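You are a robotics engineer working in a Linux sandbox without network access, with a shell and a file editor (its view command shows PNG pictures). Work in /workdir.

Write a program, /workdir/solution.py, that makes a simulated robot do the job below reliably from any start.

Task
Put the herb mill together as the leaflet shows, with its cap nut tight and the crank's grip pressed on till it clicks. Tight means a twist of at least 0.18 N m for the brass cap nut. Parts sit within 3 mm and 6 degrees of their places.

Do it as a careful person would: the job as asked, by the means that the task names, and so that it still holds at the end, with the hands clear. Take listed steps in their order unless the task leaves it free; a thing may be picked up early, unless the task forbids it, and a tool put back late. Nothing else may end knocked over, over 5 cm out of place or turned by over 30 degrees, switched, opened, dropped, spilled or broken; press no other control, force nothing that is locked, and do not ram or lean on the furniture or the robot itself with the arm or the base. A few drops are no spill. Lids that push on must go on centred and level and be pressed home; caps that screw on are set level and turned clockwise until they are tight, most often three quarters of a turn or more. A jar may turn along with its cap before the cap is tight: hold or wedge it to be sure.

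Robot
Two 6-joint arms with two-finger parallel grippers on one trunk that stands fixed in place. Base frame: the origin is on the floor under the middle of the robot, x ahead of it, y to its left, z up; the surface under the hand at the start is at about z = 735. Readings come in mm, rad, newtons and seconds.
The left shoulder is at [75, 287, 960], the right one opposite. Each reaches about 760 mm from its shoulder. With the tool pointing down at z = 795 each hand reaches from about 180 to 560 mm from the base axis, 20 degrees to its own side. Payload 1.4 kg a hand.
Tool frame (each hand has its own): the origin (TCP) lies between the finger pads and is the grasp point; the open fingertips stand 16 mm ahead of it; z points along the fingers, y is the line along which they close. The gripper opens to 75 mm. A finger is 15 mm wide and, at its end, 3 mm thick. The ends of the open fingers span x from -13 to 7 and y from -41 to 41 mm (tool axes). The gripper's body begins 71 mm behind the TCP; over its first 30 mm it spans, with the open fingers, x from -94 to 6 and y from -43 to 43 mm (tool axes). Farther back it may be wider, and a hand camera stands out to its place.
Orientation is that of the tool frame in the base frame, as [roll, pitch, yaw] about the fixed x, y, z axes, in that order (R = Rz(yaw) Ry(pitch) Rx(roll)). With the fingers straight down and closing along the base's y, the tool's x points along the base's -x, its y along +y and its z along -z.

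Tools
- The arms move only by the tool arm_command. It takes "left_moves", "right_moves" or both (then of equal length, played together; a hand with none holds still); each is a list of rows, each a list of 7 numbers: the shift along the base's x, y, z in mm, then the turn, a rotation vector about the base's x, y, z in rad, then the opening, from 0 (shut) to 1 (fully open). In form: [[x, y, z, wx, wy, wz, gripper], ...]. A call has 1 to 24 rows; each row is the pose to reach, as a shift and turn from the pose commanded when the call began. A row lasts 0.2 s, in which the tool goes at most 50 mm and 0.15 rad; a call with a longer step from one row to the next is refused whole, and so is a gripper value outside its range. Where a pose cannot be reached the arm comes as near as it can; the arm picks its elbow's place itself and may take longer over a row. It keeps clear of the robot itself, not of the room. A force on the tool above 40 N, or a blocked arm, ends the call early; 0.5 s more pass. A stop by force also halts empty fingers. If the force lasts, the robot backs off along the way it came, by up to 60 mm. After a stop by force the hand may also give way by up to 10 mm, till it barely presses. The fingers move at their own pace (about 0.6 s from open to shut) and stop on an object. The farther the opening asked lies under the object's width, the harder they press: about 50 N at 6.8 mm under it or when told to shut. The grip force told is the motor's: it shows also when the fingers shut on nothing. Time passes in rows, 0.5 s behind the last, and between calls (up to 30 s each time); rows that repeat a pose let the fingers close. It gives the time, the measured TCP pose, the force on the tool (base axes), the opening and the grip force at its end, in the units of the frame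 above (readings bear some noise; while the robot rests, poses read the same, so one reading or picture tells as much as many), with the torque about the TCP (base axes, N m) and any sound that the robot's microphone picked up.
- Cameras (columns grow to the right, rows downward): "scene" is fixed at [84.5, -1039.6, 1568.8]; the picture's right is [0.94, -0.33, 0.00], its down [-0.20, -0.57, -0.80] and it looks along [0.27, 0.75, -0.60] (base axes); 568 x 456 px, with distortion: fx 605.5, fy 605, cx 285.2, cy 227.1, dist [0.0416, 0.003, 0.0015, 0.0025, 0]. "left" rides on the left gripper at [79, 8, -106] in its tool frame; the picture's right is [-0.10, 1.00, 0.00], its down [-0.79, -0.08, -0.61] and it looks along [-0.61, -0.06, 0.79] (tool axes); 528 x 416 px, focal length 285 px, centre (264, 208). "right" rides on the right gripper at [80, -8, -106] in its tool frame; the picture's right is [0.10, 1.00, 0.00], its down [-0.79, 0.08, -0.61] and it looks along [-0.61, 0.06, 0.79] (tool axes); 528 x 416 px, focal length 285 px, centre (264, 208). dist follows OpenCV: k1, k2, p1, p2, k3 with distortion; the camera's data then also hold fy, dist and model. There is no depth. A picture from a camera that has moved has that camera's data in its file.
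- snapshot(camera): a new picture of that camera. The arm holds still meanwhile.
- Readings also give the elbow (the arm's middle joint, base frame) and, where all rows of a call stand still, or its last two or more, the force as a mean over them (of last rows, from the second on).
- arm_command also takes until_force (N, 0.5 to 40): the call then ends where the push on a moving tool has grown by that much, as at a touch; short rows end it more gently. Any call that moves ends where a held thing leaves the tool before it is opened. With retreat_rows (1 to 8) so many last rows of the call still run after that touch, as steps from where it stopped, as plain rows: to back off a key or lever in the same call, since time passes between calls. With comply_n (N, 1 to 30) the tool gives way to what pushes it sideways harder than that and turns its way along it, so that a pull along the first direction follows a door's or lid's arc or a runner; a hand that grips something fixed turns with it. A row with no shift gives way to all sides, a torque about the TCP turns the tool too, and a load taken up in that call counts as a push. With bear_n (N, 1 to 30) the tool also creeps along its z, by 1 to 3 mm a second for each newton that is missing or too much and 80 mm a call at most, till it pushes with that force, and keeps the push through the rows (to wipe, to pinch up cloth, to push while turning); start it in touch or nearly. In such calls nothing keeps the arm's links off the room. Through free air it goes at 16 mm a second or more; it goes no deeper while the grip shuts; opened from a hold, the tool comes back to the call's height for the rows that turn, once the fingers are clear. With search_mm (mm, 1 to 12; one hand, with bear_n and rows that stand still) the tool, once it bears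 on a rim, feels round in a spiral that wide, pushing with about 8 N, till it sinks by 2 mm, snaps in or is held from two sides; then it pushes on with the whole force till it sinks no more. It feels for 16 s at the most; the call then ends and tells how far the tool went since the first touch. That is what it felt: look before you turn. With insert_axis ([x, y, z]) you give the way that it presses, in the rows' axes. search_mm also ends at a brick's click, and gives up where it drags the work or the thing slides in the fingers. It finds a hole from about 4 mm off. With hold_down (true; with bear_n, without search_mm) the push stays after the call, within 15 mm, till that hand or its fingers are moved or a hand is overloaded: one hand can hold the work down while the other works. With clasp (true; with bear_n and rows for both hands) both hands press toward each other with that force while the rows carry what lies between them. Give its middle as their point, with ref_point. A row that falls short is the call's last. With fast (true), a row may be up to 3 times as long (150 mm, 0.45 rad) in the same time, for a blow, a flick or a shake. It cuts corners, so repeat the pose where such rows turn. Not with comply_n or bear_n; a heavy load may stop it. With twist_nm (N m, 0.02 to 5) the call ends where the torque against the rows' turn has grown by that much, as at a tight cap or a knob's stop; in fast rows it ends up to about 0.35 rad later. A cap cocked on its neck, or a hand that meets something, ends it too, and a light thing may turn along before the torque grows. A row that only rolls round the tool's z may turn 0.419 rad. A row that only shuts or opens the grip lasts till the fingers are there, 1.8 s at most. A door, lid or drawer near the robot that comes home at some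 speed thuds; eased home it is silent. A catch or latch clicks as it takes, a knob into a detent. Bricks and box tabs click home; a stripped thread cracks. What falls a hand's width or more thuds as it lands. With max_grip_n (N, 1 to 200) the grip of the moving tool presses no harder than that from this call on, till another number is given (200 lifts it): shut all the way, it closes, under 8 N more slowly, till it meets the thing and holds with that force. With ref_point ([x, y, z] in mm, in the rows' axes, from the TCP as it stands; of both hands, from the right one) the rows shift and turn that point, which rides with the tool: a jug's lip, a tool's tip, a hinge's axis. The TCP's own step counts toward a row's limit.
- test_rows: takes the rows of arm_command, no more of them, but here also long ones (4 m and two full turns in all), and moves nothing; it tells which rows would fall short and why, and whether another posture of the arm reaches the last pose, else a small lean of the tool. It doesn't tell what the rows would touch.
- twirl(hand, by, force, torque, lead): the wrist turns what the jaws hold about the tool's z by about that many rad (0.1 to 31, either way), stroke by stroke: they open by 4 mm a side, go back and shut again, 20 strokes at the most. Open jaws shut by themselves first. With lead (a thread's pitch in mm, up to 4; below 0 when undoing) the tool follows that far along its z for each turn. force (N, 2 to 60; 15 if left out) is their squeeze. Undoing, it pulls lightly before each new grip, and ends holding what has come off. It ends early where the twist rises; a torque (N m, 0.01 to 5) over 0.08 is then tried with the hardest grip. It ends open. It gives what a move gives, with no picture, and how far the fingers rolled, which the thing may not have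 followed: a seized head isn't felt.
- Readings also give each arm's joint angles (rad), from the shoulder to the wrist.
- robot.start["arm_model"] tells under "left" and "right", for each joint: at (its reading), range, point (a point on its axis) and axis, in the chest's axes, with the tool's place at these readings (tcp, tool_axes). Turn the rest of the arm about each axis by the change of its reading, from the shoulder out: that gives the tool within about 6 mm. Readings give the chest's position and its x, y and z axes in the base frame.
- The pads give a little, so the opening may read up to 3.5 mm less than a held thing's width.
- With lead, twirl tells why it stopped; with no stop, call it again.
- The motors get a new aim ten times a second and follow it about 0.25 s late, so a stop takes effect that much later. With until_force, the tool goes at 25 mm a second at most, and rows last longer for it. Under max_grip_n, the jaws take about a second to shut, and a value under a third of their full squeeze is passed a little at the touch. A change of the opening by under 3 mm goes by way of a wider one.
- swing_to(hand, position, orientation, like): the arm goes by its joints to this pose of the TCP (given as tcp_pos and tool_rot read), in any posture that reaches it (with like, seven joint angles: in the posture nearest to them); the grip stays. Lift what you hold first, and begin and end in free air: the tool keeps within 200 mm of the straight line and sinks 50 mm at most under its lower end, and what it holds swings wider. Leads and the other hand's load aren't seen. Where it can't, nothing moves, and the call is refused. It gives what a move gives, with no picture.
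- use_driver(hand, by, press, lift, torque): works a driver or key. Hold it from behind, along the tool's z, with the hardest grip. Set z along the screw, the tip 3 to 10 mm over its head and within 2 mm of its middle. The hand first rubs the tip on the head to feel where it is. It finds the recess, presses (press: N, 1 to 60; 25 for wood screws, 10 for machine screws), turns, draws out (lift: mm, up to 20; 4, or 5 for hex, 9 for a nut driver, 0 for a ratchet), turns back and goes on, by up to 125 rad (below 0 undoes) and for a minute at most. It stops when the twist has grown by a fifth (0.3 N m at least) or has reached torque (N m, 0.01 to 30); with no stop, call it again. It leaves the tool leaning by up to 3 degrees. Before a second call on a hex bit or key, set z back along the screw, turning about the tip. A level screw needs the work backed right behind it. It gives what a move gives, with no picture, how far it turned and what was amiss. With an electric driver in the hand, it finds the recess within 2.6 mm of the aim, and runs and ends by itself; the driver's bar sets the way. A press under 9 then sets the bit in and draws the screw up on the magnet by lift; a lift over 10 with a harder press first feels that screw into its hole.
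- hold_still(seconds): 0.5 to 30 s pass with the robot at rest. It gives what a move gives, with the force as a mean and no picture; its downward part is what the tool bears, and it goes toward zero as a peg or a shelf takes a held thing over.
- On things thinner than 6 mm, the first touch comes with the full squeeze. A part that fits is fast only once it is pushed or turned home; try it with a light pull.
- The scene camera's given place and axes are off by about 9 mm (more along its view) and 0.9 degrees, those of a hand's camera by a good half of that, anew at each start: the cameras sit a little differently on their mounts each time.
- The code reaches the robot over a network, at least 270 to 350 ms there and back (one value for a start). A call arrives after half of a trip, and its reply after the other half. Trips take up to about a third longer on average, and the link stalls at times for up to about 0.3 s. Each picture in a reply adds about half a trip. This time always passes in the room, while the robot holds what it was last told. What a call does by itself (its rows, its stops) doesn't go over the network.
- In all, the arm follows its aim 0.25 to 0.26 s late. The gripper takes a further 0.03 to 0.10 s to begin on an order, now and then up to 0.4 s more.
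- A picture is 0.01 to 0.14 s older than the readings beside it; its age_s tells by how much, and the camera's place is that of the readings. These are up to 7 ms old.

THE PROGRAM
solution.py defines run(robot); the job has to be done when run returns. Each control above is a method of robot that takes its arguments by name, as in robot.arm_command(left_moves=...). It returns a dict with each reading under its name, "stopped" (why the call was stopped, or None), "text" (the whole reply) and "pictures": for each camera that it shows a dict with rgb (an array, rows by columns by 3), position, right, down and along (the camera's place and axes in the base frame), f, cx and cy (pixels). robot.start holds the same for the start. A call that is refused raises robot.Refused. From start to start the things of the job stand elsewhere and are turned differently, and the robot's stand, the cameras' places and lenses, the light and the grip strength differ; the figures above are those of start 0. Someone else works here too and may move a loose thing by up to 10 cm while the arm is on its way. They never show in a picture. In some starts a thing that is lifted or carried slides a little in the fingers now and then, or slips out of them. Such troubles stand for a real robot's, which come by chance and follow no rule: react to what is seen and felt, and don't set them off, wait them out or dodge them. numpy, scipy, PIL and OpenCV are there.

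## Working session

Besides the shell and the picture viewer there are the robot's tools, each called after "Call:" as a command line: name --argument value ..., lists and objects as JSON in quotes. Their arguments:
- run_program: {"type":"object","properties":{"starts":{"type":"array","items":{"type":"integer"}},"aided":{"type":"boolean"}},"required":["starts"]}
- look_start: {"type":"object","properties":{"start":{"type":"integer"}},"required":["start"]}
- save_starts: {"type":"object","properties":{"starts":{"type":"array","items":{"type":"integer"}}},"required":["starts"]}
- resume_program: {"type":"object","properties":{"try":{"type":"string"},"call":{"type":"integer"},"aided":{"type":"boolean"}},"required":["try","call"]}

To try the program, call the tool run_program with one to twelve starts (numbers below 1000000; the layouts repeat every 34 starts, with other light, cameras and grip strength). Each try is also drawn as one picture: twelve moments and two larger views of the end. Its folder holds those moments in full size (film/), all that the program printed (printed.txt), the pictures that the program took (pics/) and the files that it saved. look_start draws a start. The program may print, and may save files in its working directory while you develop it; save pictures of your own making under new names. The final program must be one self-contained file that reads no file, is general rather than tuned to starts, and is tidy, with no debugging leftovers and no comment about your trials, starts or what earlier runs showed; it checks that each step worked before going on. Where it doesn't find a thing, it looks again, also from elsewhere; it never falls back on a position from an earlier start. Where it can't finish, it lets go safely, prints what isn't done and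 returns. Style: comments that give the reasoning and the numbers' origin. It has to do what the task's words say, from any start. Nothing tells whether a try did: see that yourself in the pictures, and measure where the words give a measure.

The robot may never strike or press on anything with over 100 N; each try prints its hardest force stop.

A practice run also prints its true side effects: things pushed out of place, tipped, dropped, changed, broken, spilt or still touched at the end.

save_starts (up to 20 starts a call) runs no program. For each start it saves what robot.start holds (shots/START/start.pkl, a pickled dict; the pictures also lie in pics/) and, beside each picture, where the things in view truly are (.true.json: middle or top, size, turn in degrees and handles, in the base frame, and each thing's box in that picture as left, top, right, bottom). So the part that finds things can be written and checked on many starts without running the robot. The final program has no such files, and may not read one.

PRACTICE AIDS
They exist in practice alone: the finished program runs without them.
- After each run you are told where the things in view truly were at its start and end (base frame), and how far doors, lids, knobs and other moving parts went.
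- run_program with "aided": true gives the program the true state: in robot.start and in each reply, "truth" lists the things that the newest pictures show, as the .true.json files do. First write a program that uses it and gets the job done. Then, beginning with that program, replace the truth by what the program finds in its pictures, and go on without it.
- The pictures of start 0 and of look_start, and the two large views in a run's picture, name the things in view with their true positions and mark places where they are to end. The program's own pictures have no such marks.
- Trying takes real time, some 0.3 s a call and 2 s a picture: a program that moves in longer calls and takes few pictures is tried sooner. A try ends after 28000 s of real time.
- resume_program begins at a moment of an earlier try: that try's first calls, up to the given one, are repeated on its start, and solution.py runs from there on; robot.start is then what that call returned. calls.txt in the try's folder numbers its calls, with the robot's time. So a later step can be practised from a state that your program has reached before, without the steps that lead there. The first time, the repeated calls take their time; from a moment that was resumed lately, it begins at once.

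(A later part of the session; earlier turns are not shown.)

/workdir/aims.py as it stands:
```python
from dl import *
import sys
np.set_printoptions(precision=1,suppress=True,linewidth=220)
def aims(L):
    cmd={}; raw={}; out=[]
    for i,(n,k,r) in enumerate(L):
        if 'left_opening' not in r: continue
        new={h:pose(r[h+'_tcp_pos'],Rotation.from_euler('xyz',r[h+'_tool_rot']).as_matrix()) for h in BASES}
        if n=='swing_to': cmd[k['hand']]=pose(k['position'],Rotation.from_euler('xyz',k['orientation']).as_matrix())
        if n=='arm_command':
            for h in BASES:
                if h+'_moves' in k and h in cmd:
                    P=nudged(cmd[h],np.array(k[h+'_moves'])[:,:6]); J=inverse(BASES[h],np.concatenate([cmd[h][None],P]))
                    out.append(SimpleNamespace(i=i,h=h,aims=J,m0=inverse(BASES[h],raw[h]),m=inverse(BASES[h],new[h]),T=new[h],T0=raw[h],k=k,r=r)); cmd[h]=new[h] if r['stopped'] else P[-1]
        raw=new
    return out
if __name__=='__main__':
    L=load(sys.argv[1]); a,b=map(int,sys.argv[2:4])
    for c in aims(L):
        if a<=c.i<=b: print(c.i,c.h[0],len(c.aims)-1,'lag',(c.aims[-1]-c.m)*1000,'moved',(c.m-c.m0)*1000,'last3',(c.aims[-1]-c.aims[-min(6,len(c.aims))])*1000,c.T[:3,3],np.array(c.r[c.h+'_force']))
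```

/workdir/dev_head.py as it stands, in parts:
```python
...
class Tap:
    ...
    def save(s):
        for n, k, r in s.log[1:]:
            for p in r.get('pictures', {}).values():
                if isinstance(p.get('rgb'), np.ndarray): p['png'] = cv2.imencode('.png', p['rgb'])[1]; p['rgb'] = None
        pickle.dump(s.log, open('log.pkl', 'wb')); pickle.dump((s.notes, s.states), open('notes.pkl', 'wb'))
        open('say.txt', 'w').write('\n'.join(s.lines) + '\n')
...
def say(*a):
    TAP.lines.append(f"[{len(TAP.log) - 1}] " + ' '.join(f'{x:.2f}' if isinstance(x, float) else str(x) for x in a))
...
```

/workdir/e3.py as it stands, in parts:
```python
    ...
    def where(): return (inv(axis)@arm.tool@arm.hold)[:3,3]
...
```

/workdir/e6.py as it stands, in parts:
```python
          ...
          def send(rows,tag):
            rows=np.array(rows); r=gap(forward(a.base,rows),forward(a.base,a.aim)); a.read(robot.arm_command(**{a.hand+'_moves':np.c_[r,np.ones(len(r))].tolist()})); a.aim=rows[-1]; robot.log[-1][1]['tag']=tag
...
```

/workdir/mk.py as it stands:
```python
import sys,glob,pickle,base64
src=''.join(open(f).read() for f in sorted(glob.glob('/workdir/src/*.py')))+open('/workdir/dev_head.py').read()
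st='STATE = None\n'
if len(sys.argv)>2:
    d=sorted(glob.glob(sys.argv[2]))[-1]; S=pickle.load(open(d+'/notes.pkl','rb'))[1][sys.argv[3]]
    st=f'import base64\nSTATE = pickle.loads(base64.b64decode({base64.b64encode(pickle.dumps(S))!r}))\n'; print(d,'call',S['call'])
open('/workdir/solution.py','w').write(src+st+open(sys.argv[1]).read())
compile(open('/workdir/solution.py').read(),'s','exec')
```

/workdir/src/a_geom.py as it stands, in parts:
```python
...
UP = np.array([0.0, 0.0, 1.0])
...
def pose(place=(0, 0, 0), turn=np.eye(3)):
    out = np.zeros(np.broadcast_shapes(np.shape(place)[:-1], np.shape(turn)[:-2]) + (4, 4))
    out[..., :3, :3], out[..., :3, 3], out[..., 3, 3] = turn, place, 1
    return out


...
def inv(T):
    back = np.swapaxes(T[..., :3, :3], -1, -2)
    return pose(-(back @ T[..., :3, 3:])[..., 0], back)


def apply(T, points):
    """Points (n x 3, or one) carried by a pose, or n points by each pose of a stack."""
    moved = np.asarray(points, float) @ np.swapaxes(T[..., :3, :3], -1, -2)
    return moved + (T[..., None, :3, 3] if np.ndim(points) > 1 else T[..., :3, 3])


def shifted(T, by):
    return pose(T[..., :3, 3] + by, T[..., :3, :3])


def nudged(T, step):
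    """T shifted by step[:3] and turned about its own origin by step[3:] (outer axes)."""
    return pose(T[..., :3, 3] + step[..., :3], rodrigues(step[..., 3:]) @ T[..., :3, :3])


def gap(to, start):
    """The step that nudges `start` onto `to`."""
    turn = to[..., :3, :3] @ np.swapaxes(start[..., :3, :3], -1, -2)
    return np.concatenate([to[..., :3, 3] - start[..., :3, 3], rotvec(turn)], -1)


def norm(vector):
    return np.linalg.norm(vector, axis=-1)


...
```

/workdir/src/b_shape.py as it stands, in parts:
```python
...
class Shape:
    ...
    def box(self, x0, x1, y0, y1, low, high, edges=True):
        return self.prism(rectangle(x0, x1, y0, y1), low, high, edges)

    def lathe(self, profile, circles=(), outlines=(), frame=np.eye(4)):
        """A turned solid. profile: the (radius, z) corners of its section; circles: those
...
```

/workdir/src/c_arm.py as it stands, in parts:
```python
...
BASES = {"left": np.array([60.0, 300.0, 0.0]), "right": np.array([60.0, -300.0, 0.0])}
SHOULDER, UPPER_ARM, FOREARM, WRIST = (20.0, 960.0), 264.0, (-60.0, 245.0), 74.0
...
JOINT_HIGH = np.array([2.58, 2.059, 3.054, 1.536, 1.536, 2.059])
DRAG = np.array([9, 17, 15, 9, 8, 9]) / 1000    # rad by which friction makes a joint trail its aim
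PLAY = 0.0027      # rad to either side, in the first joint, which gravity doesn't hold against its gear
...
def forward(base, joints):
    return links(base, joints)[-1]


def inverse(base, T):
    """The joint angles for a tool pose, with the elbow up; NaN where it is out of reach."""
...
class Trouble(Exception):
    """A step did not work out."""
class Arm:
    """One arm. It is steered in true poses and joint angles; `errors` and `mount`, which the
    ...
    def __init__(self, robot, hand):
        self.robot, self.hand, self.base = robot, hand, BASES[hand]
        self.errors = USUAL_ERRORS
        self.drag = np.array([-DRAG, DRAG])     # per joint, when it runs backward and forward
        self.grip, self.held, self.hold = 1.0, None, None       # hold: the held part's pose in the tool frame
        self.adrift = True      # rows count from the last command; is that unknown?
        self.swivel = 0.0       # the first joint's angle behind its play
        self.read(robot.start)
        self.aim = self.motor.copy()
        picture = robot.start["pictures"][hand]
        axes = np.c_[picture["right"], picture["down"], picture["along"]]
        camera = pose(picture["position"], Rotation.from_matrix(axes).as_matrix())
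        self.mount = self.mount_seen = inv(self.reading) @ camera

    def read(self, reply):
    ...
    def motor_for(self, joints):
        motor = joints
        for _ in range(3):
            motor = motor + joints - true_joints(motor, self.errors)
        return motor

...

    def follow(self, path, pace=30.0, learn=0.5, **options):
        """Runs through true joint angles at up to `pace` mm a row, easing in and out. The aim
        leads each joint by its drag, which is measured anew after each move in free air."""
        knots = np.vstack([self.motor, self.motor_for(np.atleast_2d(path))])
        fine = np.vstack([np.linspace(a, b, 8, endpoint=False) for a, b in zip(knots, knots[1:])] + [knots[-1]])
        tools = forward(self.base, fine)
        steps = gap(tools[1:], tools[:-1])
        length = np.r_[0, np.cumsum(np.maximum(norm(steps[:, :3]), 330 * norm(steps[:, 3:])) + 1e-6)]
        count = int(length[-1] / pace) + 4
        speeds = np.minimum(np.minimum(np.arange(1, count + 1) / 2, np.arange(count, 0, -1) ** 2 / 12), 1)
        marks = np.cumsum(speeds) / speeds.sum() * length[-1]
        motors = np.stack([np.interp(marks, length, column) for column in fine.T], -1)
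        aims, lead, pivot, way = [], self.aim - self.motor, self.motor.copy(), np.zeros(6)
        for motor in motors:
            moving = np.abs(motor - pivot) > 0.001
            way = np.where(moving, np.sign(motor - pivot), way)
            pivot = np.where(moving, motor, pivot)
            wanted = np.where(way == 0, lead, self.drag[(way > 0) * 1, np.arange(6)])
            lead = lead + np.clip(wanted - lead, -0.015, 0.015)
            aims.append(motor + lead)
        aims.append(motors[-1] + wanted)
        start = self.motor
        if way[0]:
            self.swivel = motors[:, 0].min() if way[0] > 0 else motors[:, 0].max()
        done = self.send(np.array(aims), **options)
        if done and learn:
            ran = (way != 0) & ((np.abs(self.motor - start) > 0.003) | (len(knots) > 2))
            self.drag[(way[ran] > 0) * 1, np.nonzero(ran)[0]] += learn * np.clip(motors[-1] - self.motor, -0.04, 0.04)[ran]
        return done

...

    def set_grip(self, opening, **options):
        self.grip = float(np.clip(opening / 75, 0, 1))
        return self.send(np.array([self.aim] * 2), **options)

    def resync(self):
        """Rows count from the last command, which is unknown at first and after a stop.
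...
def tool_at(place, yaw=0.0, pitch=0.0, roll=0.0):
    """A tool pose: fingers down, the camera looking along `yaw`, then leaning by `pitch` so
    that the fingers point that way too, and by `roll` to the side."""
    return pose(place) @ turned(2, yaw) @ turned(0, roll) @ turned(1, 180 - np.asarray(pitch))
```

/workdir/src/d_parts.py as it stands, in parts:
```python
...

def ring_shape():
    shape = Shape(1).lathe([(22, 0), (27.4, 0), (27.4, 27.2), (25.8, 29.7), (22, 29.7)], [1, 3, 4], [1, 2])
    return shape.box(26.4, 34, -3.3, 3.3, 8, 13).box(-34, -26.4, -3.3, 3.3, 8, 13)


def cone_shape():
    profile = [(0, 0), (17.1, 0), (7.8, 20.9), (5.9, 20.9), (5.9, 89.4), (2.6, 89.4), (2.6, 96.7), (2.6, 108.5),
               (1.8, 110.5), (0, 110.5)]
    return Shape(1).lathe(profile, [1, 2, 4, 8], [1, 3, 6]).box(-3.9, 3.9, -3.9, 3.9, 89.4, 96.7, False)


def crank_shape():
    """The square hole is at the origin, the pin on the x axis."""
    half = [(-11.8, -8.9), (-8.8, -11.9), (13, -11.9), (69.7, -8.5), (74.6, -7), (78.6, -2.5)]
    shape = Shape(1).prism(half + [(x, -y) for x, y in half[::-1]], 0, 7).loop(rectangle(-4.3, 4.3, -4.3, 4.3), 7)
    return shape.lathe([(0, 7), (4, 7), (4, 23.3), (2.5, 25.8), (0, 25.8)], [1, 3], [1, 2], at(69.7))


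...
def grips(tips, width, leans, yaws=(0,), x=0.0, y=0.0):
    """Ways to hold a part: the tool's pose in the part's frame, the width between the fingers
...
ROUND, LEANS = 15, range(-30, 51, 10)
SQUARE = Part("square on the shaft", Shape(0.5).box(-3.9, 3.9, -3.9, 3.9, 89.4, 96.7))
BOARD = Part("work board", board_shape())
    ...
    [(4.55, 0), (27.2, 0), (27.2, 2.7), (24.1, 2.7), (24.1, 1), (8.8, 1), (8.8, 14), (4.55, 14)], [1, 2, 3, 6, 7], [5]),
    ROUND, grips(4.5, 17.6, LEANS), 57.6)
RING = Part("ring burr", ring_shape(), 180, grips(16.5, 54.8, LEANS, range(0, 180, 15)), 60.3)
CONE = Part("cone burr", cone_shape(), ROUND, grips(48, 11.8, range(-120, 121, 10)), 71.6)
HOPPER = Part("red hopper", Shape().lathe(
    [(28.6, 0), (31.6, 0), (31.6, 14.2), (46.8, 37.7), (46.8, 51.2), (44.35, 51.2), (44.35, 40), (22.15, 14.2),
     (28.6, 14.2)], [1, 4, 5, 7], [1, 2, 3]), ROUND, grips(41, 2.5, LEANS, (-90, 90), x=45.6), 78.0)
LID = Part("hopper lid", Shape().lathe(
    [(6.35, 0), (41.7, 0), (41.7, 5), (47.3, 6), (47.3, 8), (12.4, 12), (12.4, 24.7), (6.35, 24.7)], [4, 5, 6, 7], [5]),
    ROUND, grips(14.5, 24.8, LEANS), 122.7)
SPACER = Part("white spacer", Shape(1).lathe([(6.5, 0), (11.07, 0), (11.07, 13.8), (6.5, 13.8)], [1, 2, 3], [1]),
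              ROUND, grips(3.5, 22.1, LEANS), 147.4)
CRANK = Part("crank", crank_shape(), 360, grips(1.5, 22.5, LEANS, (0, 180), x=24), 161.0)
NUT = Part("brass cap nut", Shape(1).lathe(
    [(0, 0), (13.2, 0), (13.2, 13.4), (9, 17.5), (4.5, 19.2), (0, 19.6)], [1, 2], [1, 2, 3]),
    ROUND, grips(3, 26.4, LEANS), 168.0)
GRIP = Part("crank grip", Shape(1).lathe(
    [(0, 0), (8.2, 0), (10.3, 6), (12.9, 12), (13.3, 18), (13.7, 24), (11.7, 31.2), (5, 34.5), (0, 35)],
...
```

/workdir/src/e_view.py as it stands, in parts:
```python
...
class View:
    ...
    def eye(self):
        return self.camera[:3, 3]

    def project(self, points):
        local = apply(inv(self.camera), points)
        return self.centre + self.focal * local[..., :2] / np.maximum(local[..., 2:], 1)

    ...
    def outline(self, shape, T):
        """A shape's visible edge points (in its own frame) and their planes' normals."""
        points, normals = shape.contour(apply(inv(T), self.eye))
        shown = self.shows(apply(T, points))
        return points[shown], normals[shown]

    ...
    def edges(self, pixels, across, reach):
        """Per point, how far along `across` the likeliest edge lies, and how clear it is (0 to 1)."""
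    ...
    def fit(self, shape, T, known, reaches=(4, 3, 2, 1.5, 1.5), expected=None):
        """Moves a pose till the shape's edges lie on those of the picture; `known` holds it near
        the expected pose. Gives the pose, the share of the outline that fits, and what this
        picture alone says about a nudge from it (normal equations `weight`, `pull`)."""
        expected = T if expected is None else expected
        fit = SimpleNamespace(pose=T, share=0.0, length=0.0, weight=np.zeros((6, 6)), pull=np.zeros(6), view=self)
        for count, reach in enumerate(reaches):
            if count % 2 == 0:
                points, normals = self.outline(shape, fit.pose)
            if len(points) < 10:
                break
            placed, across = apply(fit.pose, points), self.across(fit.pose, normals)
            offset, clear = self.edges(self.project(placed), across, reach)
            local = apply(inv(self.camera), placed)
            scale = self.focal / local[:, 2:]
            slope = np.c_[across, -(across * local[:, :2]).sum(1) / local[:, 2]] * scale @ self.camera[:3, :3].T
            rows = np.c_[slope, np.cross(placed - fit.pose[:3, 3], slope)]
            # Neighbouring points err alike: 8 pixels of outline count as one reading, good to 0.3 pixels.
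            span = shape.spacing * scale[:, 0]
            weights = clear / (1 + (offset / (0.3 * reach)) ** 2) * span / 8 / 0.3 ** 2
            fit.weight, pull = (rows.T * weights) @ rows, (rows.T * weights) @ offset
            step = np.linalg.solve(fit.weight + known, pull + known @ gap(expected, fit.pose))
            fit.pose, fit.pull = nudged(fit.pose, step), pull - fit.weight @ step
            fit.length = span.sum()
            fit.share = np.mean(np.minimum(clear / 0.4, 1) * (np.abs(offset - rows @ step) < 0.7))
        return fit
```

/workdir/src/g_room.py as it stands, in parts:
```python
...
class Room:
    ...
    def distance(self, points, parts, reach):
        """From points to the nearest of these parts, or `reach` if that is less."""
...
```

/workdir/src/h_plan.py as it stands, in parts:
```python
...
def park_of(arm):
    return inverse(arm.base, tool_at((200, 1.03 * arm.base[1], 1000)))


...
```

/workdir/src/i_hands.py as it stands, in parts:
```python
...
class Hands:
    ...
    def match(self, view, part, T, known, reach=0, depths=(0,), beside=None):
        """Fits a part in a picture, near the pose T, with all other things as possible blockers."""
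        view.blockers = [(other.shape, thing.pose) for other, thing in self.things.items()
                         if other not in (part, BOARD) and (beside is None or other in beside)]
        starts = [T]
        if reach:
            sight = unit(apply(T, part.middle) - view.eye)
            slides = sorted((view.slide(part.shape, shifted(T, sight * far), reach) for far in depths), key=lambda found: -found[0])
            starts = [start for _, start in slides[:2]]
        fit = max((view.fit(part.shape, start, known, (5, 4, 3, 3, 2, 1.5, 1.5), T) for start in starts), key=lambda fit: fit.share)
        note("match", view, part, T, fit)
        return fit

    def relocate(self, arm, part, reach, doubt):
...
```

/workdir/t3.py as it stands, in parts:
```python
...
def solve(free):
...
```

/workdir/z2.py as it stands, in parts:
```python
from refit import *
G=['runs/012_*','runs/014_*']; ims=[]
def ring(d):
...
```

View /workdir/v/a.png

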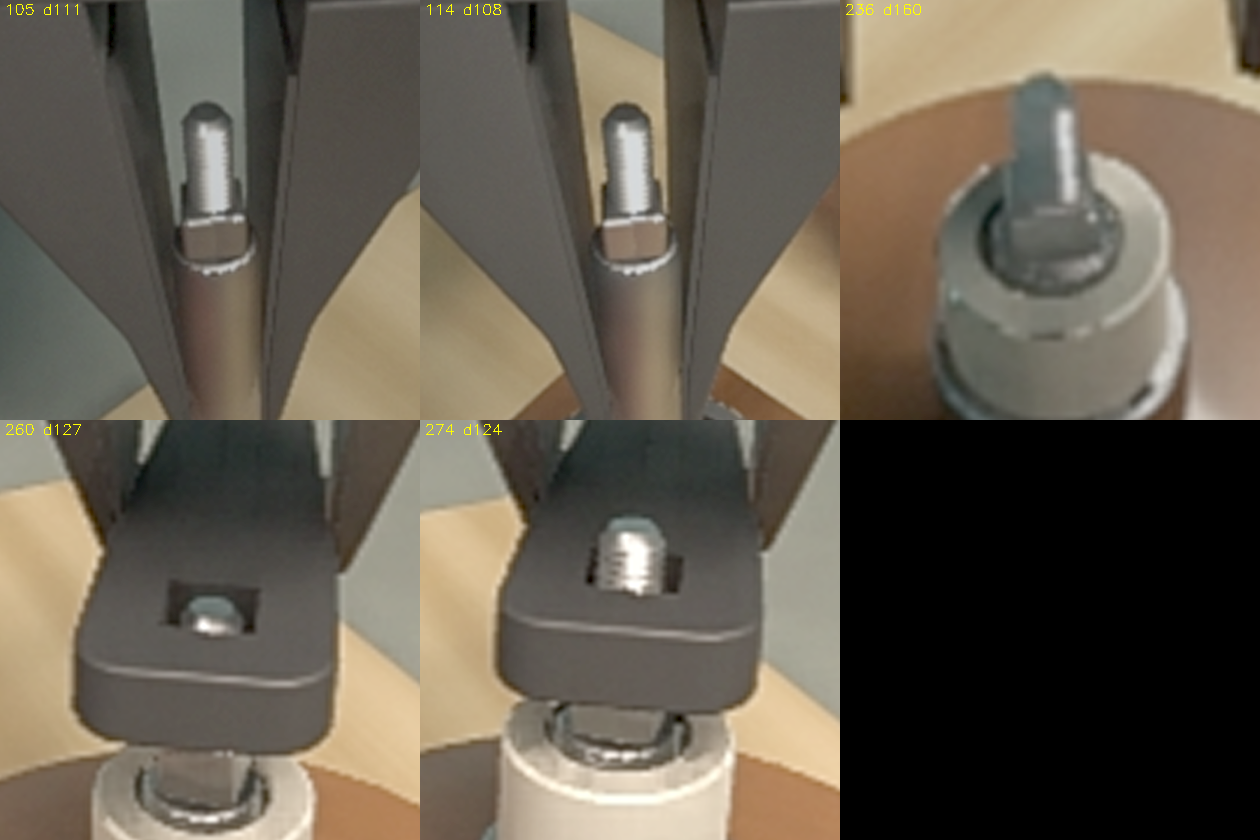

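```bash
cd /workdir; export OPENBLAS_NUM_THREADS=1; sed -i "s/G=\['runs\/012_\*','runs\/014_\*'\]/G=['runs\/014_*']/" z2.py; time python3 z2.py
```

```text
24 q 0.85 {'ri': 22.44, 'h1': 28.26, 'rt': 26.36, 'H': 30.56, 'L': 34.37, 'w': 3.47, 'z0': 7.25, 'z1': 13.17}
43 q 0.76 {'R': 17.46, 'rc': 7.99, 'zc': 20.72, 'r': 6.0, 'zs': 90.17, 'rt': 2.84, 're': 1.81}
26 q 0.84 {'rh': 6.27, 'z1': 8.44, 'r': 12.7, 'z2': 12.62}
22 q 0.79 {'rh': 6.58, 'H': 14.13}
real	0m8.964s
user	0m8.671s
sys	0m0.281s
```

View /workdir/v/a.png

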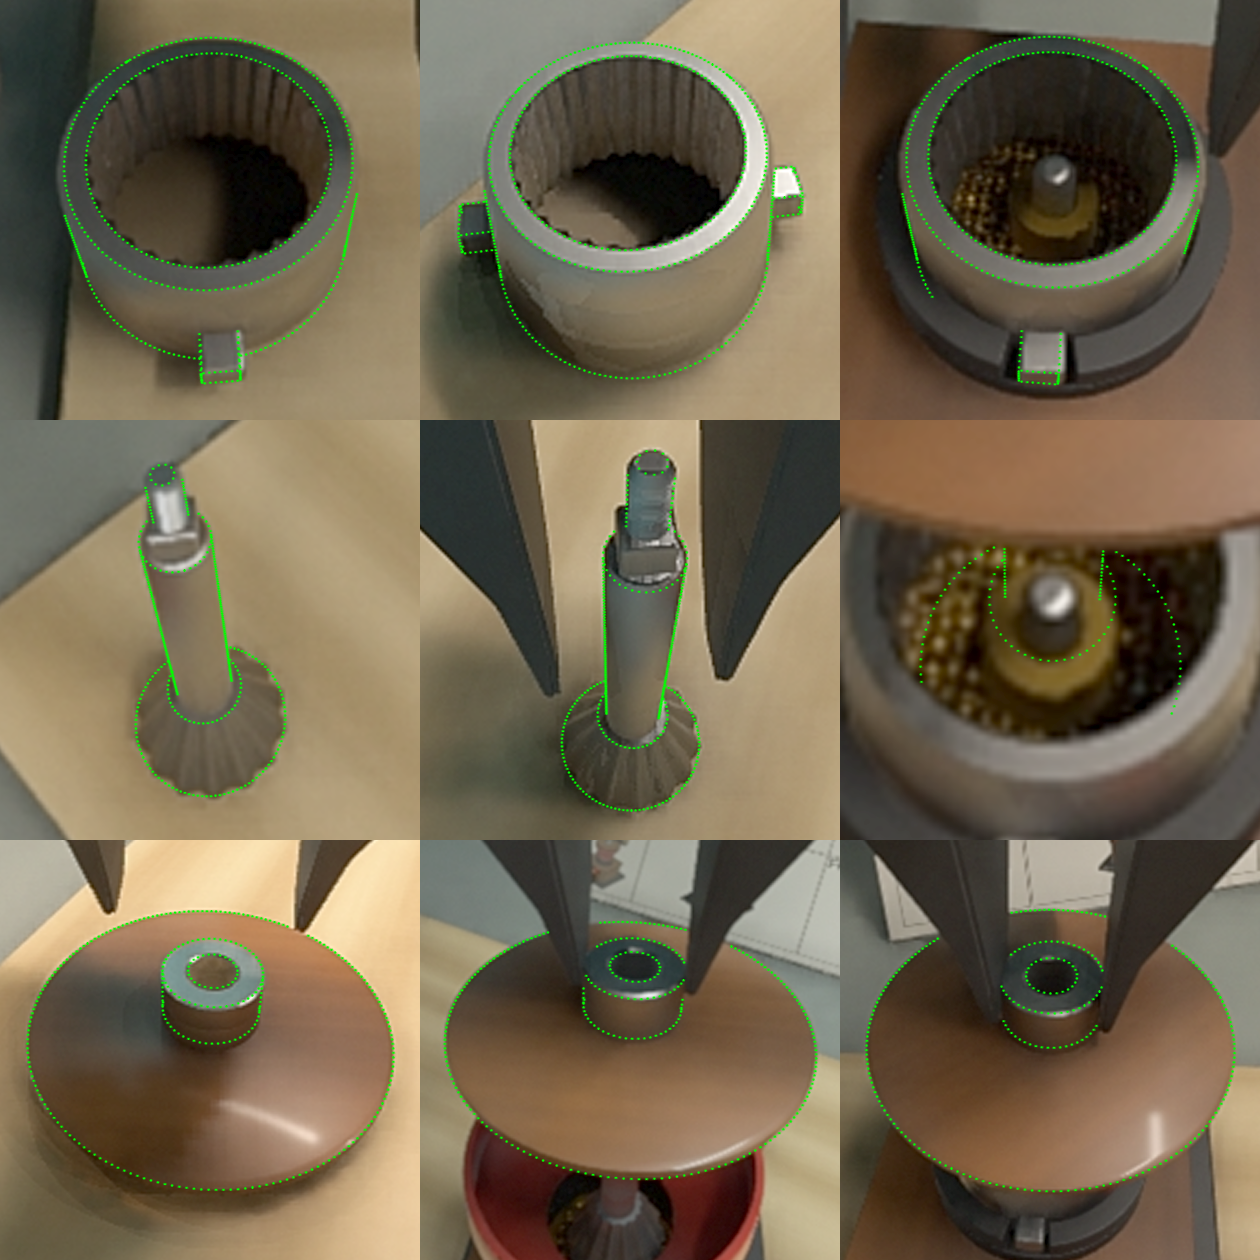

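```bash
cd /workdir; export OPENBLAS_NUM_THREADS=1; cat > ed.py <<'E'
def sub(f,a,b):
    f='/workdir/src/'+f+'.py' if not f.endswith('.py') else f
    s=open(f).read(); assert s.count(a)==1,(f,s.count(a),a[:60]); open(f,'w').write(s.replace(a,b))
def between(f,a,z,b):
    f='/workdir/src/'+f+'.py' if not f.endswith('.py') else f
    s=open(f).read(); assert s.count(a)==1,(f,s.count(a),a[:60]); i=s.index(a); j=s.index(z,i) if z else len(s); open(f,'w').write(s[:i]+b+s[j:])
E
python3 - <<'E'
from ed import *
between('d_parts','def ring_shape','def crank_shape','''def ring_shape():
    shape = Shape(1).lathe([(22.35, 0), (27.8, 0), (27.8, 28.1), (26.3, 30.4), (22.35, 30.4)], [1, 3, 4], [1, 2])
    return shape.box(26.8, 34.3, -3.45, 3.45, 7.2, 13.1).box(-34.3, -26.8, -3.45, 3.45, 7.2, 13.1)


def cone_shape():
    profile = [(0, 0), (17.3, 0), (8, 20.7), (6, 20.7), (6, 90), (2.85, 90), (2.85, 97), (2.85, 109), (1.8, 111), (0, 111)]
    return Shape(1).lathe(profile, [1, 2, 4, 8], [1, 3, 6]).box(-4, 4, -4, 4, 90, 97, False)


''')
sub('d_parts','box(-3.9, 3.9, -3.9, 3.9, 89.4, 96.7))','box(-4, 4, -4, 4, 90, 97))')
sub('d_parts','[(6.35, 0), (41.7, 0), (41.7, 5), (47.3, 6), (47.3, 8), (12.4, 12), (12.4, 24.7), (6.35, 24.7)]','[(6.3, 0), (41.7, 0), (41.7, 5), (47.4, 6), (47.4, 8.4), (12.65, 12.6), (12.65, 25), (6.3, 25)]')
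sub('d_parts','grips(14.5, 24.8, LEANS), 122.7','grips(15, 25.3, LEANS), 122.5')
sub('d_parts','[(6.5, 0), (11.07, 0), (11.07, 13.8), (6.5, 13.8)]','[(6.55, 0), (11, 0), (11, 14), (6.55, 14)]')
sub('d_parts','grips(3.5, 22.1, LEANS), 147.4','grips(3.5, 22, LEANS), 147.6')
sub('d_parts','grips(1.5, 22.5, LEANS, (0, 180), x=24), 161.0','grips(1, 24, LEANS, (0, 180), x=2), 161.6')
sub('d_parts','LEANS), 57.6)','LEANS), 57.8)')
sub('d_parts','grips(16.5, 54.8, LEANS, range(0, 180, 15)), 60.3','grips(16.5, 55.6, LEANS, range(0, 180, 15)), 60.8')
sub('d_parts','grips(48, 11.8,','grips(34, 12,')
sub('d_parts','x=45.6), 78.0','x=45.6), 78.2')
sub('d_parts','LEANS), 168.0)\nGRIP','LEANS), 168.6)\nGRIP')
sub('d_parts','LEANS), 168.0)\nBOX','LEANS), 168.6)\nBOX')
between('e_view','        for count, reach in enumerate(reaches):','        return fit\n','''        stretch = 0.0
        for count, reach in enumerate(reaches):
            if count % 2 == 0:
                points, normals = self.outline(shape, fit.pose)
            if len(points) < 10:
                break
            placed, across = apply(fit.pose, points), self.across(fit.pose, normals)
            spokes = placed - placed.mean(0)
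            placed = placed + stretch * spokes
            offset, clear = self.edges(self.project(placed), across, reach)
            local = apply(inv(self.camera), placed)
            scale = self.focal / local[:, 2:]
            slope = np.c_[across, -(across * local[:, :2]).sum(1) / local[:, 2]] * scale @ self.camera[:3, :3].T
            rows = np.c_[slope, np.cross(placed - fit.pose[:3, 3], slope), (slope * spokes).sum(1)]
            # Neighbouring points err alike: 8 pixels of outline count as one reading, good to 0.3 pixels.
            span = shape.spacing * scale[:, 0]
            weights = clear / (1 + (offset / (0.3 * reach)) ** 2) * span / 8 / 0.3 ** 2
            weight, pull = (rows.T * weights) @ rows, (rows.T * weights) @ offset
            # Blur and glare make an outline up to 0.3 pixels too wide or narrow, so its size is
            # left a little free; otherwise it would be taken for a change in distance.
            stiffness = (0.002 + 0.25 / np.mean(norm(spokes) * scale[:, 0])) ** -2
            own, shared, rest = weight[6, 6] + stiffness, weight[6, :6], pull[6] - stiffness * stretch
            fit.weight, pull = weight[:6, :6] - np.outer(shared, shared) / own, pull[:6] - shared * rest / own
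            step = np.linalg.solve(fit.weight + known, pull + known @ gap(expected, fit.pose))
            growth = (rest - shared @ step) / own
            fit.pose, fit.pull, stretch = nudged(fit.pose, step), pull - fit.weight @ step, stretch + growth
            fit.length = span.sum()
            fit.share = np.mean(np.minimum(clear / 0.4, 1) * (np.abs(offset - rows @ np.r_[step, growth]) < 0.7))
''')
sub('c_arm','DRAG = np.array([9, 17, 15, 9, 8, 9])','DRAG = np.array([7, 16, 10, 8, 7, 8])')
sub('c_arm','''        self.grip, self.held, self.hold = 1.0''','''        self.doubt = np.tile([[1.0, 0.5], [0.5, 1.0]], (6, 1, 1)) * 0.008 ** 2      # the drag's covariance
        self.grip, self.held, self.hold = 1.0''')
between('c_arm','    def follow(self','    def set_grip','''    def follow(self, path, pace=30.0, free=True, **options):
        """Runs through true joint angles at up to `pace` mm a row, easing in and out. The aim
        leads each moving joint by its drag; a joint with nothing to do is left to its friction."""
        knots = np.vstack([self.motor, self.motor_for(np.atleast_2d(path))])
        idle = np.abs(knots - self.motor).max(0) < 0.002
        knots[:, idle] = self.motor[idle]
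        fine = np.vstack([np.linspace(a, b, 8, endpoint=False) for a, b in zip(knots, knots[1:])] + [knots[-1]])
        tools = forward(self.base, fine)
        steps = gap(tools[1:], tools[:-1])
        length = np.r_[0, np.cumsum(np.maximum(norm(steps[:, :3]), 330 * norm(steps[:, 3:])) + 1e-6)]
        count = int(length[-1] / pace) + 4
        speeds = np.minimum(np.minimum(np.arange(1, count + 1) / 2, np.arange(count, 0, -1) ** 2 / 12), 1)
        marks = np.cumsum(speeds) / speeds.sum() * length[-1]
        motors = np.stack([np.interp(marks, length, column) for column in fine.T], -1)
        aims, lead, pivot, way = [], self.aim - self.motor, self.motor.copy(), np.zeros(6)
        rest = (lead + self.drag.mean(0)) / 2
        for motor in motors:
            moving = np.abs(motor - pivot) > 0.001
            way = np.where(moving, np.sign(motor - pivot), way)
            pivot = np.where(moving, motor, pivot)
            wanted = np.where(way == 0, rest, self.drag[(way > 0) * 1, np.arange(6)])
            lead = lead + np.clip(wanted - lead, -0.015, 0.015)
            aims.append(motor + lead)
        aims.append(motors[-1] + wanted)
        start = self.motor
        if way[0]:
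            self.swivel = motors[:, 0].min() if way[0] > 0 else motors[:, 0].max()
        done = self.send(np.array(aims), **options)
        # The drag changes with the posture, mostly alike for both ways (a Kalman filter).
        self.doubt += np.array([[1, 0.85], [0.85, 1]]) * (0.001 ** 2 + (0.012 * np.ptp(knots[:, 1:4], axis=0).max()) ** 2)
        for joint in np.nonzero((way != 0) & (np.abs(self.motor - start) > 0.0005))[0] if done and free else ():
            doubt, side = self.doubt[joint], int(way[joint] > 0)
            gain = doubt[side] / (doubt[side, side] + (0.0015 if pace < 5 else 0.003) ** 2)
            self.drag[:, joint] += gain * np.clip(motors[-1] - self.motor, -0.03, 0.03)[joint]
            doubt -= np.outer(gain, doubt[side])
        return done

    def line(self, target, pace=15.0, **options):
        """Takes the tool straight to a pose."""
        tool = self.tool
        path = inverse(self.base, nudged(tool, np.linspace(0, 1, 7)[1:, None] * gap(target, tool)))
        if np.isnan(path).any():
            raise Trouble("a pose is out of reach")
        return self.follow(path, pace, **options)

    # Small moves of all joints together stray by millimetres, as each sticks and slips. For fine
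    # work the two wrist joints aim, and then the shoulder alone lowers the hand, on a known arc.

    def steered(self, point, target, free=(1, 3, 4)):
        """The joint angles at which a point in the tool frame is at a target, and how many mm
        a radian of each joint moves that point."""
        joints = self.joints
        for _ in range(4):
            here = apply(forward(self.base, joints), point)
            slopes = (apply(forward(self.base, joints + 1e-5 * np.eye(6)), point) - here) / 1e-5
            joints[list(free)] += np.linalg.solve(slopes[list(free), -len(free):].T, (target - here)[-len(free):])
        return joints, norm(slopes)

    def take_aim(self, point, target, within=0.3):
        """Sets the wrist so that the shoulder's arc leads a point to its target. Friction repeats
        itself when a joint comes from the same side, so each try takes a run-up."""
        for tries in range(9):
            joints, rates = self.steered(point, target)
            change = (joints - self.joints) * [0, 0, 0, 1, 1, 0]
            change[np.abs(change) * rates < within * (1 + tries / 8)] = 0
            if not change.any():
                return
            goal = self.joints + change
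            self.follow([goal - np.where((change == 0) | (change > 0.008), change, 0.008), goal], 1.5)

    def dip(self, point, height, pace=1.5, **options):
        """Lowers or raises a point to a height by the shoulder alone."""
        return self.follow(self.steered(point, height * UP, (1,))[0], pace, **options)

    def poise(self, target, point, rise):
        """Goes to where the shoulder's arc toward a tool pose begins, `rise` above it."""
        joints = inverse(self.base, target)
        reach = norm((apply(target, point) - self.base)[:2]) - SHOULDER[0]
        self.line(forward(self.base, joints - [0, rise / reach, 0, 0, 0, 0]), 5)

''')
E
cat > e7.py <<'E'
D6=np.array([1,1,1,57.3,57.3,57.3])
def run(robot):
    robot=Tap(robot); rng=np.random.default_rng(0)
    try:
        A=[Arm(robot,h) for h in BASES]
        for a in A: a.resync(); a.follow(park_of(a),40)
        for a,P in ((A[1],tool_at([410,-110,935],30,10)),(A[0],tool_at([560,50,860],-20,30)),(A[1],tool_at([400,-200,860],0,0))):
            a.follow(inverse(a.base,shifted(P,40*UP)),40); pt=np.array([0,0,12.]); E=[]
            for rep in range(8):
                T=shifted(P,rng.uniform(-10,10,3)); n=len(robot.log)
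                a.line(shifted(T,30*UP)); a.poise(T,pt,6); e0=gap(T,a.tool); a.take_aim(pt,apply(T,pt)); n=len(robot.log)-n
                a.dip(pt,apply(T,pt)[2]); E.append(np.r_[apply(a.tool,pt)-apply(T,pt),norm(gap(T,a.tool)[3:])*57,n]); say(E[-1],e0*D6)
            print(np.mean(E,0),np.std(E,0),np.abs(E).max(0))
            a.line(shifted(T,80*UP)); a.follow(park_of(a),40)
    except Exception: print(traceback.format_exc()[-500:])
    robot.save()
E
python3 mk.py e7.py
```

```text
(no output)
```

Call:
run_program --starts '[14]'

```text
start 14: the program ran to its end; ended at 386 s after 151 calls; force stops 0; side effects: none; picture: runs/018_start14/film.png
truly, at the start (base frame, mm): mill body middle [409.0, 32.0, 786.0], turned 0.0 degrees; brass screen middle [372.0, 223.0, 751.0], turned -30.0 degrees; ring burr middle [477.0, 387.0, 759.0], turned 2.0 degrees; cone burr middle [350.0, 357.0, 799.0], turned 52.0 degrees; red hopper middle [596.0, 46.0, 769.0], turned 156.0 degrees; hopper lid middle [575.0, -273.0, 756.0], turned -153.0 degrees; white spacer middle [514.0, 187.0, 751.0], turned -157.0 degrees; crank middle [461.0, -266.0, 757.0], turned -75.0 degrees; catch box middle [628.0, -112.0, 761.0], turned 178.0 degrees; brass cap nut middle [300.0, -248.0, 747.0], turned 176.0 degrees; crank grip middle [346.0, -234.0, 762.0], turned -178.0 degrees; mill work board middle [461.0, 16.0, 745.0], turned -90.0 degrees
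truly, at the end (base frame, mm): mill body middle [409.0, 32.0, 786.0], turned 0.0 degrees; brass screen middle [372.0, 223.0, 751.0], turned -30.0 degrees; ring burr middle [477.0, 387.0, 759.0], turned 2.0 degrees; cone burr middle [350.0, 357.0, 799.0], turned 52.0 degrees; red hopper middle [596.0, 46.0, 769.0], turned 156.0 degrees; hopper lid middle [575.0, -273.0, 756.0], turned -153.0 degrees; white spacer middle [514.0, 187.0, 751.0], turned -157.0 degrees; crank middle [461.0, -266.0, 757.0], turned -75.0 degrees; catch box middle [628.0, -112.0, 761.0], turned 178.0 degrees; brass cap nut middle [300.0, -248.0, 747.0], turned 176.0 degrees; crank grip middle [346.0, -234.0, 762.0], turned -178.0 degrees; door lever middle [39.0, 672.0, 1021.0], turned to -0.0 degrees (shut 0.0, open 40.0)
truly, parts that move: door lever turns from 0 (shut) to 40 (open) degrees: -0 at the start, -0 to -0 on the way, -0 at the end
[-0.2 -0.3 -0.4  0.4  5.4] [0.5 0.4 1.2 0.2 1.5] [1.  1.1 2.5 0.8 7. ]
[-0.6  0.1 -1.1  0.4  4.5] [0.5 0.3 1.2 0.3 1.9] [1.8 0.7 3.1 1.2 7. ]
[-0.4 -0.2  0.4  0.4  4.4] [0.5 0.3 1.5 0.1 1.7] [1.  0.5 2.2 0.5 7. ]
```

```bash
cd /workdir; export OPENBLAS_NUM_THREADS=1; python3 aims.py runs/018_start14 6 40 | cut -c1-150; head -8 runs/018_start14/say.txt
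```

```text
6 r 6 lag [ -4.2 -21.4  17.8 -15.8   4.4 -11.1] moved [-23.6  -9.4  74.3 -61.2  13.7 -25.2] last3 [-15.  -21.   72.2 -58.1   5.8 -20.9] [ 415.5 -115.5
7 r 9 lag [ -3.  -16.5  14.  -13.3  -5.2  -2.6] moved [   1.5  -29.2  127.4 -126.    -5.4   -6.2] last3 [  0.   -8.6  45.9 -48.5  -2.5  -0. ] [ 414.8 
8 r 11 lag [ -0.3 -11.    3.5   3.4   7.   -3.2] moved [-1.3  0.7  4.5 -7.  -4.5 -1.3] last3 [ 0.  -0.   0.   5.6  5.5  0. ] [ 415.2 -114.1  934.1] [ 
9 r 10 lag [-1.2 -7.2  2.6  4.1  8.2 -2.4] moved [ 1.6 -0.3  0.1 -2.9  0.5 -2.4] last3 [ 0.   0.  -0.   5.7  5.3 -0. ] [ 415.6 -113.4  934.2] [1.2 0.5
10 r 8 lag [-0.3 15.6  2.  -0.2  3.7 -3.7] moved [-0.6  8.4  0.4  0.2  1.3 -0.7] last3 [-0.   6.5  0.  -0.   0.  -0. ] [ 415.5 -114.   930.9] [-0.6  0
11 r 8 lag [  8.   -9.1 -19.9  14.3  11.4   9.3] moved [  35.   -20.1 -152.8  173.8    4.3   36.3] last3 [ 17.6  -1.4 -81.5  87.8   3.7  22. ] [ 403.4
12 r 9 lag [ 5.5 -8.  10.5 -9.  10.1  6.9] moved [   7.4  -17.2  119.1 -110.     3.1   10.2] last3 [  2.6  -3.6  42.7 -41.7   1.5   4.2] [ 401.3 -101.
13 r 10 lag [ 2.2 -3.3  1.5  9.   9.2  3.2] moved [ 0.2  1.2  2.1 -3.4  2.2  0.2] last3 [ 0.   0.  -0.   7.7  5.5  0. ] [ 401.7 -101.7  952.3] [2.8 2.
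14 r 8 lag [ 1.9 -0.3 -0.2 -0.8  2.1  0.7] moved [-1.2  0.6 -0.6  8.   4.2  0.8] last3 [ 0.   0.  -0.  25.2  0.  -0. ] [ 400.7 -103.6  952.2] [-2.8 -1
15 r 12 lag [ 1.7  2.1 -1.1  3.7  7.4  0.8] moved [-0.5 -0.3 -0.6 -9.2 -2.1 -0.5] last3 [ 0.  -0.  -0.   6.   5.7 -0. ] [ 402.7 -102.3  952.5] [-0.3  
16 r 9 lag [ 1.2 11.9 -3.2 -0.4  0.8  0.1] moved [ 0.2 22.8  1.   0.2  4.1  0.2] last3 [-0.   6.4  0.   0.  -0.  -0. ] [ 402.5 -103.1  943.7] [-2.6 -1
17 r 6 lag [ -4.5  11.8 -11.6   9.8  -7.4 -10.9] moved [ -19.5   41.3 -167.   109.7   -6.7  -13.3] last3 [ -14.8   34.  -132.7   94.9   -8.6  -13.9] [
18 r 10 lag [ -4.1 -17.7  12.1 -11.7 -10.1  -4.6] moved [  -2.3  -15.4  132.  -112.7    0.2   -9.2] last3 [ -0.9  -5.   40.1 -36.5  -1.3  -1.3] [ 414.
19 r 11 lag [ -1.  -10.8   4.9  -0.6   9.9  -0.9] moved [ 0.5  0.8  0.7  2.7 -7.4 -1.5] last3 [-0.   0.   0.   7.2  5.7 -0. ] [ 413.2 -105.4  942.3] [
20 r 11 lag [-0.4 -6.3  1.9  3.  12.1  0.2] moved [ 1.3 -0.3  0.2 -8.9 -0.4 -0.7] last3 [ 0.   0.   0.   5.5  5.5 -0. ] [ 414.8 -103.9  942.4] [4.4 2.
21 r 9 lag [ 0.6 -3.2 -2.   7.3  8.8  0.2] moved [-0.2 -1.1  2.5 -3.5  3.1 -0.2] last3 [ 0.  -0.  -0.   5.4  5.3 -0. ] [ 415.3 -104.3  942.2] [ 0.6 -0
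22 r 7 lag [ 0.6 -2.9 -1.2  7.5  3.3 -0.4] moved [ 0.5  0.1 -0.2  0.   2.1  0.5] last3 [ 0.  -0.   0.  23.1  0.   0. ] [ 415.4 -104.4  942.2] [1.5 0.4
23 r 10 lag [ 2.3 -4.6  2.2  2.5 10.8  1.2] moved [-1.5  2.  -3.1  5.2 -4.4 -1.5] last3 [ 0.   0.   0.   5.6  5.3 -0. ] [ 414.9 -104.6  942.2] [-1.8 -
24 r 7 lag [-0.6 10.5 -2.  -1.2  5.2 -0.4] moved [3.  8.9 2.7 0.4 1.7 0.9] last3 [ 0.   4.9 -0.   0.   0.   0. ] [ 413.6 -104.2  938.1] [-2.3  0.1  0.
25 r 6 lag [ -6.   14.8 -16.6   8.8   2.3   5.5] moved [  -5.9   26.5 -124.5   88.9    1.8    5.1] last3 [ -10.5   25.7 -104.4   77.1   -0.    10.1] [
26 r 10 lag [ -3.6 -13.4  14.6 -15.7   2.9   2.9] moved [  -3.6  -12.5  113.3 -107.8   -0.3   -0.5] last3 [ -0.7  -2.2  35.7 -36.2   0.    0. ] [ 421.
27 r 11 lag [-0.9 -6.4  5.   6.  13.2  2.4] moved [ 0.5 -0.7  2.  -5.1 -7.6 -1.4] last3 [ 0.  -0.   0.   7.9  5.6  0. ] [ 421.7 -102.6  935.4] [3.7 2.
28 r 7 lag [-0.7 -4.2  0.7  1.5  7.9 -0.6] moved [ 1.4  0.6  1.4 -0.2  7.5  1.4] last3 [-0.   0.   0.  -0.  22.6 -0. ] [ 421.7 -103.3  934.8] [2.3 0.7
29 r 9 lag [-0.3 -3.2  1.  -1.4  7.7 -0.1] moved [ 0.4  0.7 -1.1  0.4 -2.1 -0.6] last3 [ 0.   0.   0.   0.  22.1  0. ] [ 421.6 -102.8  934.8] [-0.9 -0
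30 r 9 lag [-1.  -1.3 -2.1  1.2  2.2 -1.6] moved [ 1.1 -0.6  2.2 -3.7  4.2  1.1] last3 [-0.   0.   0.   0.  21.2 -0. ] [ 422.  -102.8  934.5] [2.  0.8
31 r 9 lag [ 1.5 -2.4 -0.9 -1.4  6.7  0.1] moved [-2.3  1.3 -0.4  0.3 -7.4 -1.3] last3 [ 0.   0.   0.   0.  21.1  0. ] [ 421.9 -102.6  934.1] [ 0.4  0
32 r 8 lag [ 0.  12.4 -2.6 -0.8  2.5 -0.9] moved [ 1.6 14.9  1.8 -1.7  0.4  0.5] last3 [ 0.   6.9 -0.   0.  -0.   0. ] [ 421.2 -102.3  927.8] [-3.3 -1
33 r 8 lag [ -3.9 -21.3  -4.8   4.9   1.5  -9.5] moved [ -32.9  -27.  -136.2  163.2   -0.6  -29.3] last3 [-13.9 -12.  -64.5  77.7  -0.  -14.7] [ 421.6
34 r 9 lag [ -1.2 -13.9   3.5  -4.3  -0.2  -1.8] moved [   0.8  -32.1  150.9 -130.9    0.5   -4. ] last3 [ -0.   -9.   49.7 -45.9  -0.   -0. ] [ 418.9
35 r 11 lag [ 0.9 -9.6  2.5  4.4  8.4 -1.5] moved [-0.4  1.7 -1.7 -1.7 -5.4 -0.4] last3 [-0.   0.  -0.   6.   5.7 -0. ] [ 419.3 -118.9  946.5] [ 1.3  
36 r 10 lag [ 0.8 -4.5 -3.4 13.1  7.1 -2.8] moved [ 1.  -1.3  3.8 -9.6  3.   1.1] last3 [ 0.  -0.   0.   5.3  5.2  0. ] [ 420.6 -118.3  946.1] [1.4 0.
37 r 7 lag [ 1.8 -3.7 -1.9 -0.4  3.2 -1.7] moved [-0.5  0.4 -0.6 14.2  0.7 -0.7] last3 [-0.   0.   0.  22.6  0.  -0. ] [ 417.8 -120.1  946. ] [4.  1.7
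38 r 10 lag [ 0.5 -3.8 -2.1  1.5  2.3 -1.4] moved [ 1.4  0.9  0.3 -6.2 -0.4 -0.5] last3 [ 0.  -0.   0.  22.1  0.   0. ] [ 418.8 -118.9  945.6] [-1.1 -
39 r 9 lag [ 0.2 -3.6  2.1 -0.7  1.7 -1.2] moved [ 0.5  0.7 -4.1  0.4 -0.3 -0.5] last3 [-0.   0.  -0.  21.3 -0.  -0. ] [ 419.5 -118.3  946.4] [-0.5 -0
40 r 7 lag [ 0.3  9.6 -0.6 -1.5  0.5 -1.4] moved [-0.  12.   0.8 -0.8  0.7 -0.2] last3 [-0.   5.7 -0.   0.  -0.  -0. ] [ 419.4 -118.5  941.6] [-1.3 -0
[10] [0.3 0.1 2.  0.8 4. ] [ 0.4  0.6 -6.6 -0.3  0.8 -0.3]
[16] [ 0.3 -1.1 -2.5  0.5  5. ] [ 0.6 -0.  -7.  -0.5  0.8 -0.1]
[24] [-0.5 -0.3 -0.9  0.5  7. ] [ 0.2  1.  -3.8  0.   0.5 -0.3]
[32] [ 0.3  0.2 -0.5  0.3  7. ] [-0.3  0.8 -7.3 -0.3  0.7  0.1]
[40] [ 0.1 -0.3 -1.1  0.3  7. ] [ 0.8  1.  -4.  -0.3  0.8 -0.1]
[45] [-0.4 -0.4  0.7  0.1  4. ] [-0.2 -0.8 -6.5 -0.5  0.6 -0. ]
[49] [-1.  -0.7 -0.4  0.1  3. ] [-0.3  0.3 -5.4 -0.3  0.8  0.1]
[56] [-0.6 -0.4 -0.5  0.3  6. ] [ 0.4  0.2 -7.2 -0.4  0.6 -0.2]
```

```bash
cd /workdir; python3 - <<'E'
from ed import *
sub('c_arm','''        aims.append(motors[-1] + wanted)
''','''        aims.append(motors[-1] + wanted)
        if free and pace < 6:       # a joint creeps on unless its aim is eased at the end
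            aims += [aims[-1], motors[-1] + (wanted + 3 * self.drag.mean(0)) / 4]
''')
E
python3 mk.py e7.py
```

```text
(no output)
```

Call:
run_program --starts '[14]'

```text
start 14: the program ran to its end; ended at 445 s after 156 calls; force stops 0; side effects: none; picture: runs/019_start14/film.png
truly, at the start (base frame, mm): mill body middle [409.0, 32.0, 786.0], turned 0.0 degrees; brass screen middle [372.0, 223.0, 751.0], turned -30.0 degrees; ring burr middle [477.0, 387.0, 759.0], turned 2.0 degrees; cone burr middle [350.0, 357.0, 799.0], turned 52.0 degrees; red hopper middle [596.0, 46.0, 769.0], turned 156.0 degrees; hopper lid middle [575.0, -273.0, 756.0], turned -153.0 degrees; white spacer middle [514.0, 187.0, 751.0], turned -157.0 degrees; crank middle [461.0, -266.0, 757.0], turned -75.0 degrees; catch box middle [628.0, -112.0, 761.0], turned 178.0 degrees; brass cap nut middle [300.0, -248.0, 747.0], turned 176.0 degrees; crank grip middle [346.0, -234.0, 762.0], turned -178.0 degrees; mill work board middle [461.0, 16.0, 745.0], turned -90.0 degrees
truly, at the end (base frame, mm): mill body middle [409.0, 32.0, 786.0], turned 0.0 degrees; brass screen middle [372.0, 223.0, 751.0], turned -30.0 degrees; ring burr middle [477.0, 387.0, 759.0], turned 2.0 degrees; cone burr middle [350.0, 357.0, 799.0], turned 52.0 degrees; red hopper middle [596.0, 46.0, 769.0], turned 156.0 degrees; hopper lid middle [575.0, -273.0, 756.0], turned -153.0 degrees; white spacer middle [514.0, 187.0, 751.0], turned -157.0 degrees; crank middle [461.0, -266.0, 757.0], turned -75.0 degrees; catch box middle [628.0, -112.0, 761.0], turned 178.0 degrees; brass cap nut middle [300.0, -248.0, 747.0], turned 176.0 degrees; crank grip middle [346.0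, -234.0, 762.0], turned -178.0 degrees; door lever middle [39.0, 672.0, 1021.0], turned to -0.0 degrees (shut 0.0, open 40.0)
truly, parts that move: door lever turns from 0 (shut) to 40 (open) degrees: -0 at the start, -0 to -0 on the way, -0 at the end
[-0.2 -0.1 -0.1  0.6  5.2] [0.6 0.5 1.4 0.4 2.6] [ 1.7  1.   2.3  1.4 10. ]
[ 0.4 -0.1  1.3  0.5  5.8] [1.7 0.8 2.1 0.4 2.4] [ 2.9  1.3  4.   1.5 11. ]
[0.1 0.1 0.4 0.3 3.9] [0.6 0.3 1.  0.1 0.6] [1.1 0.6 1.7 0.6 5. ]
```

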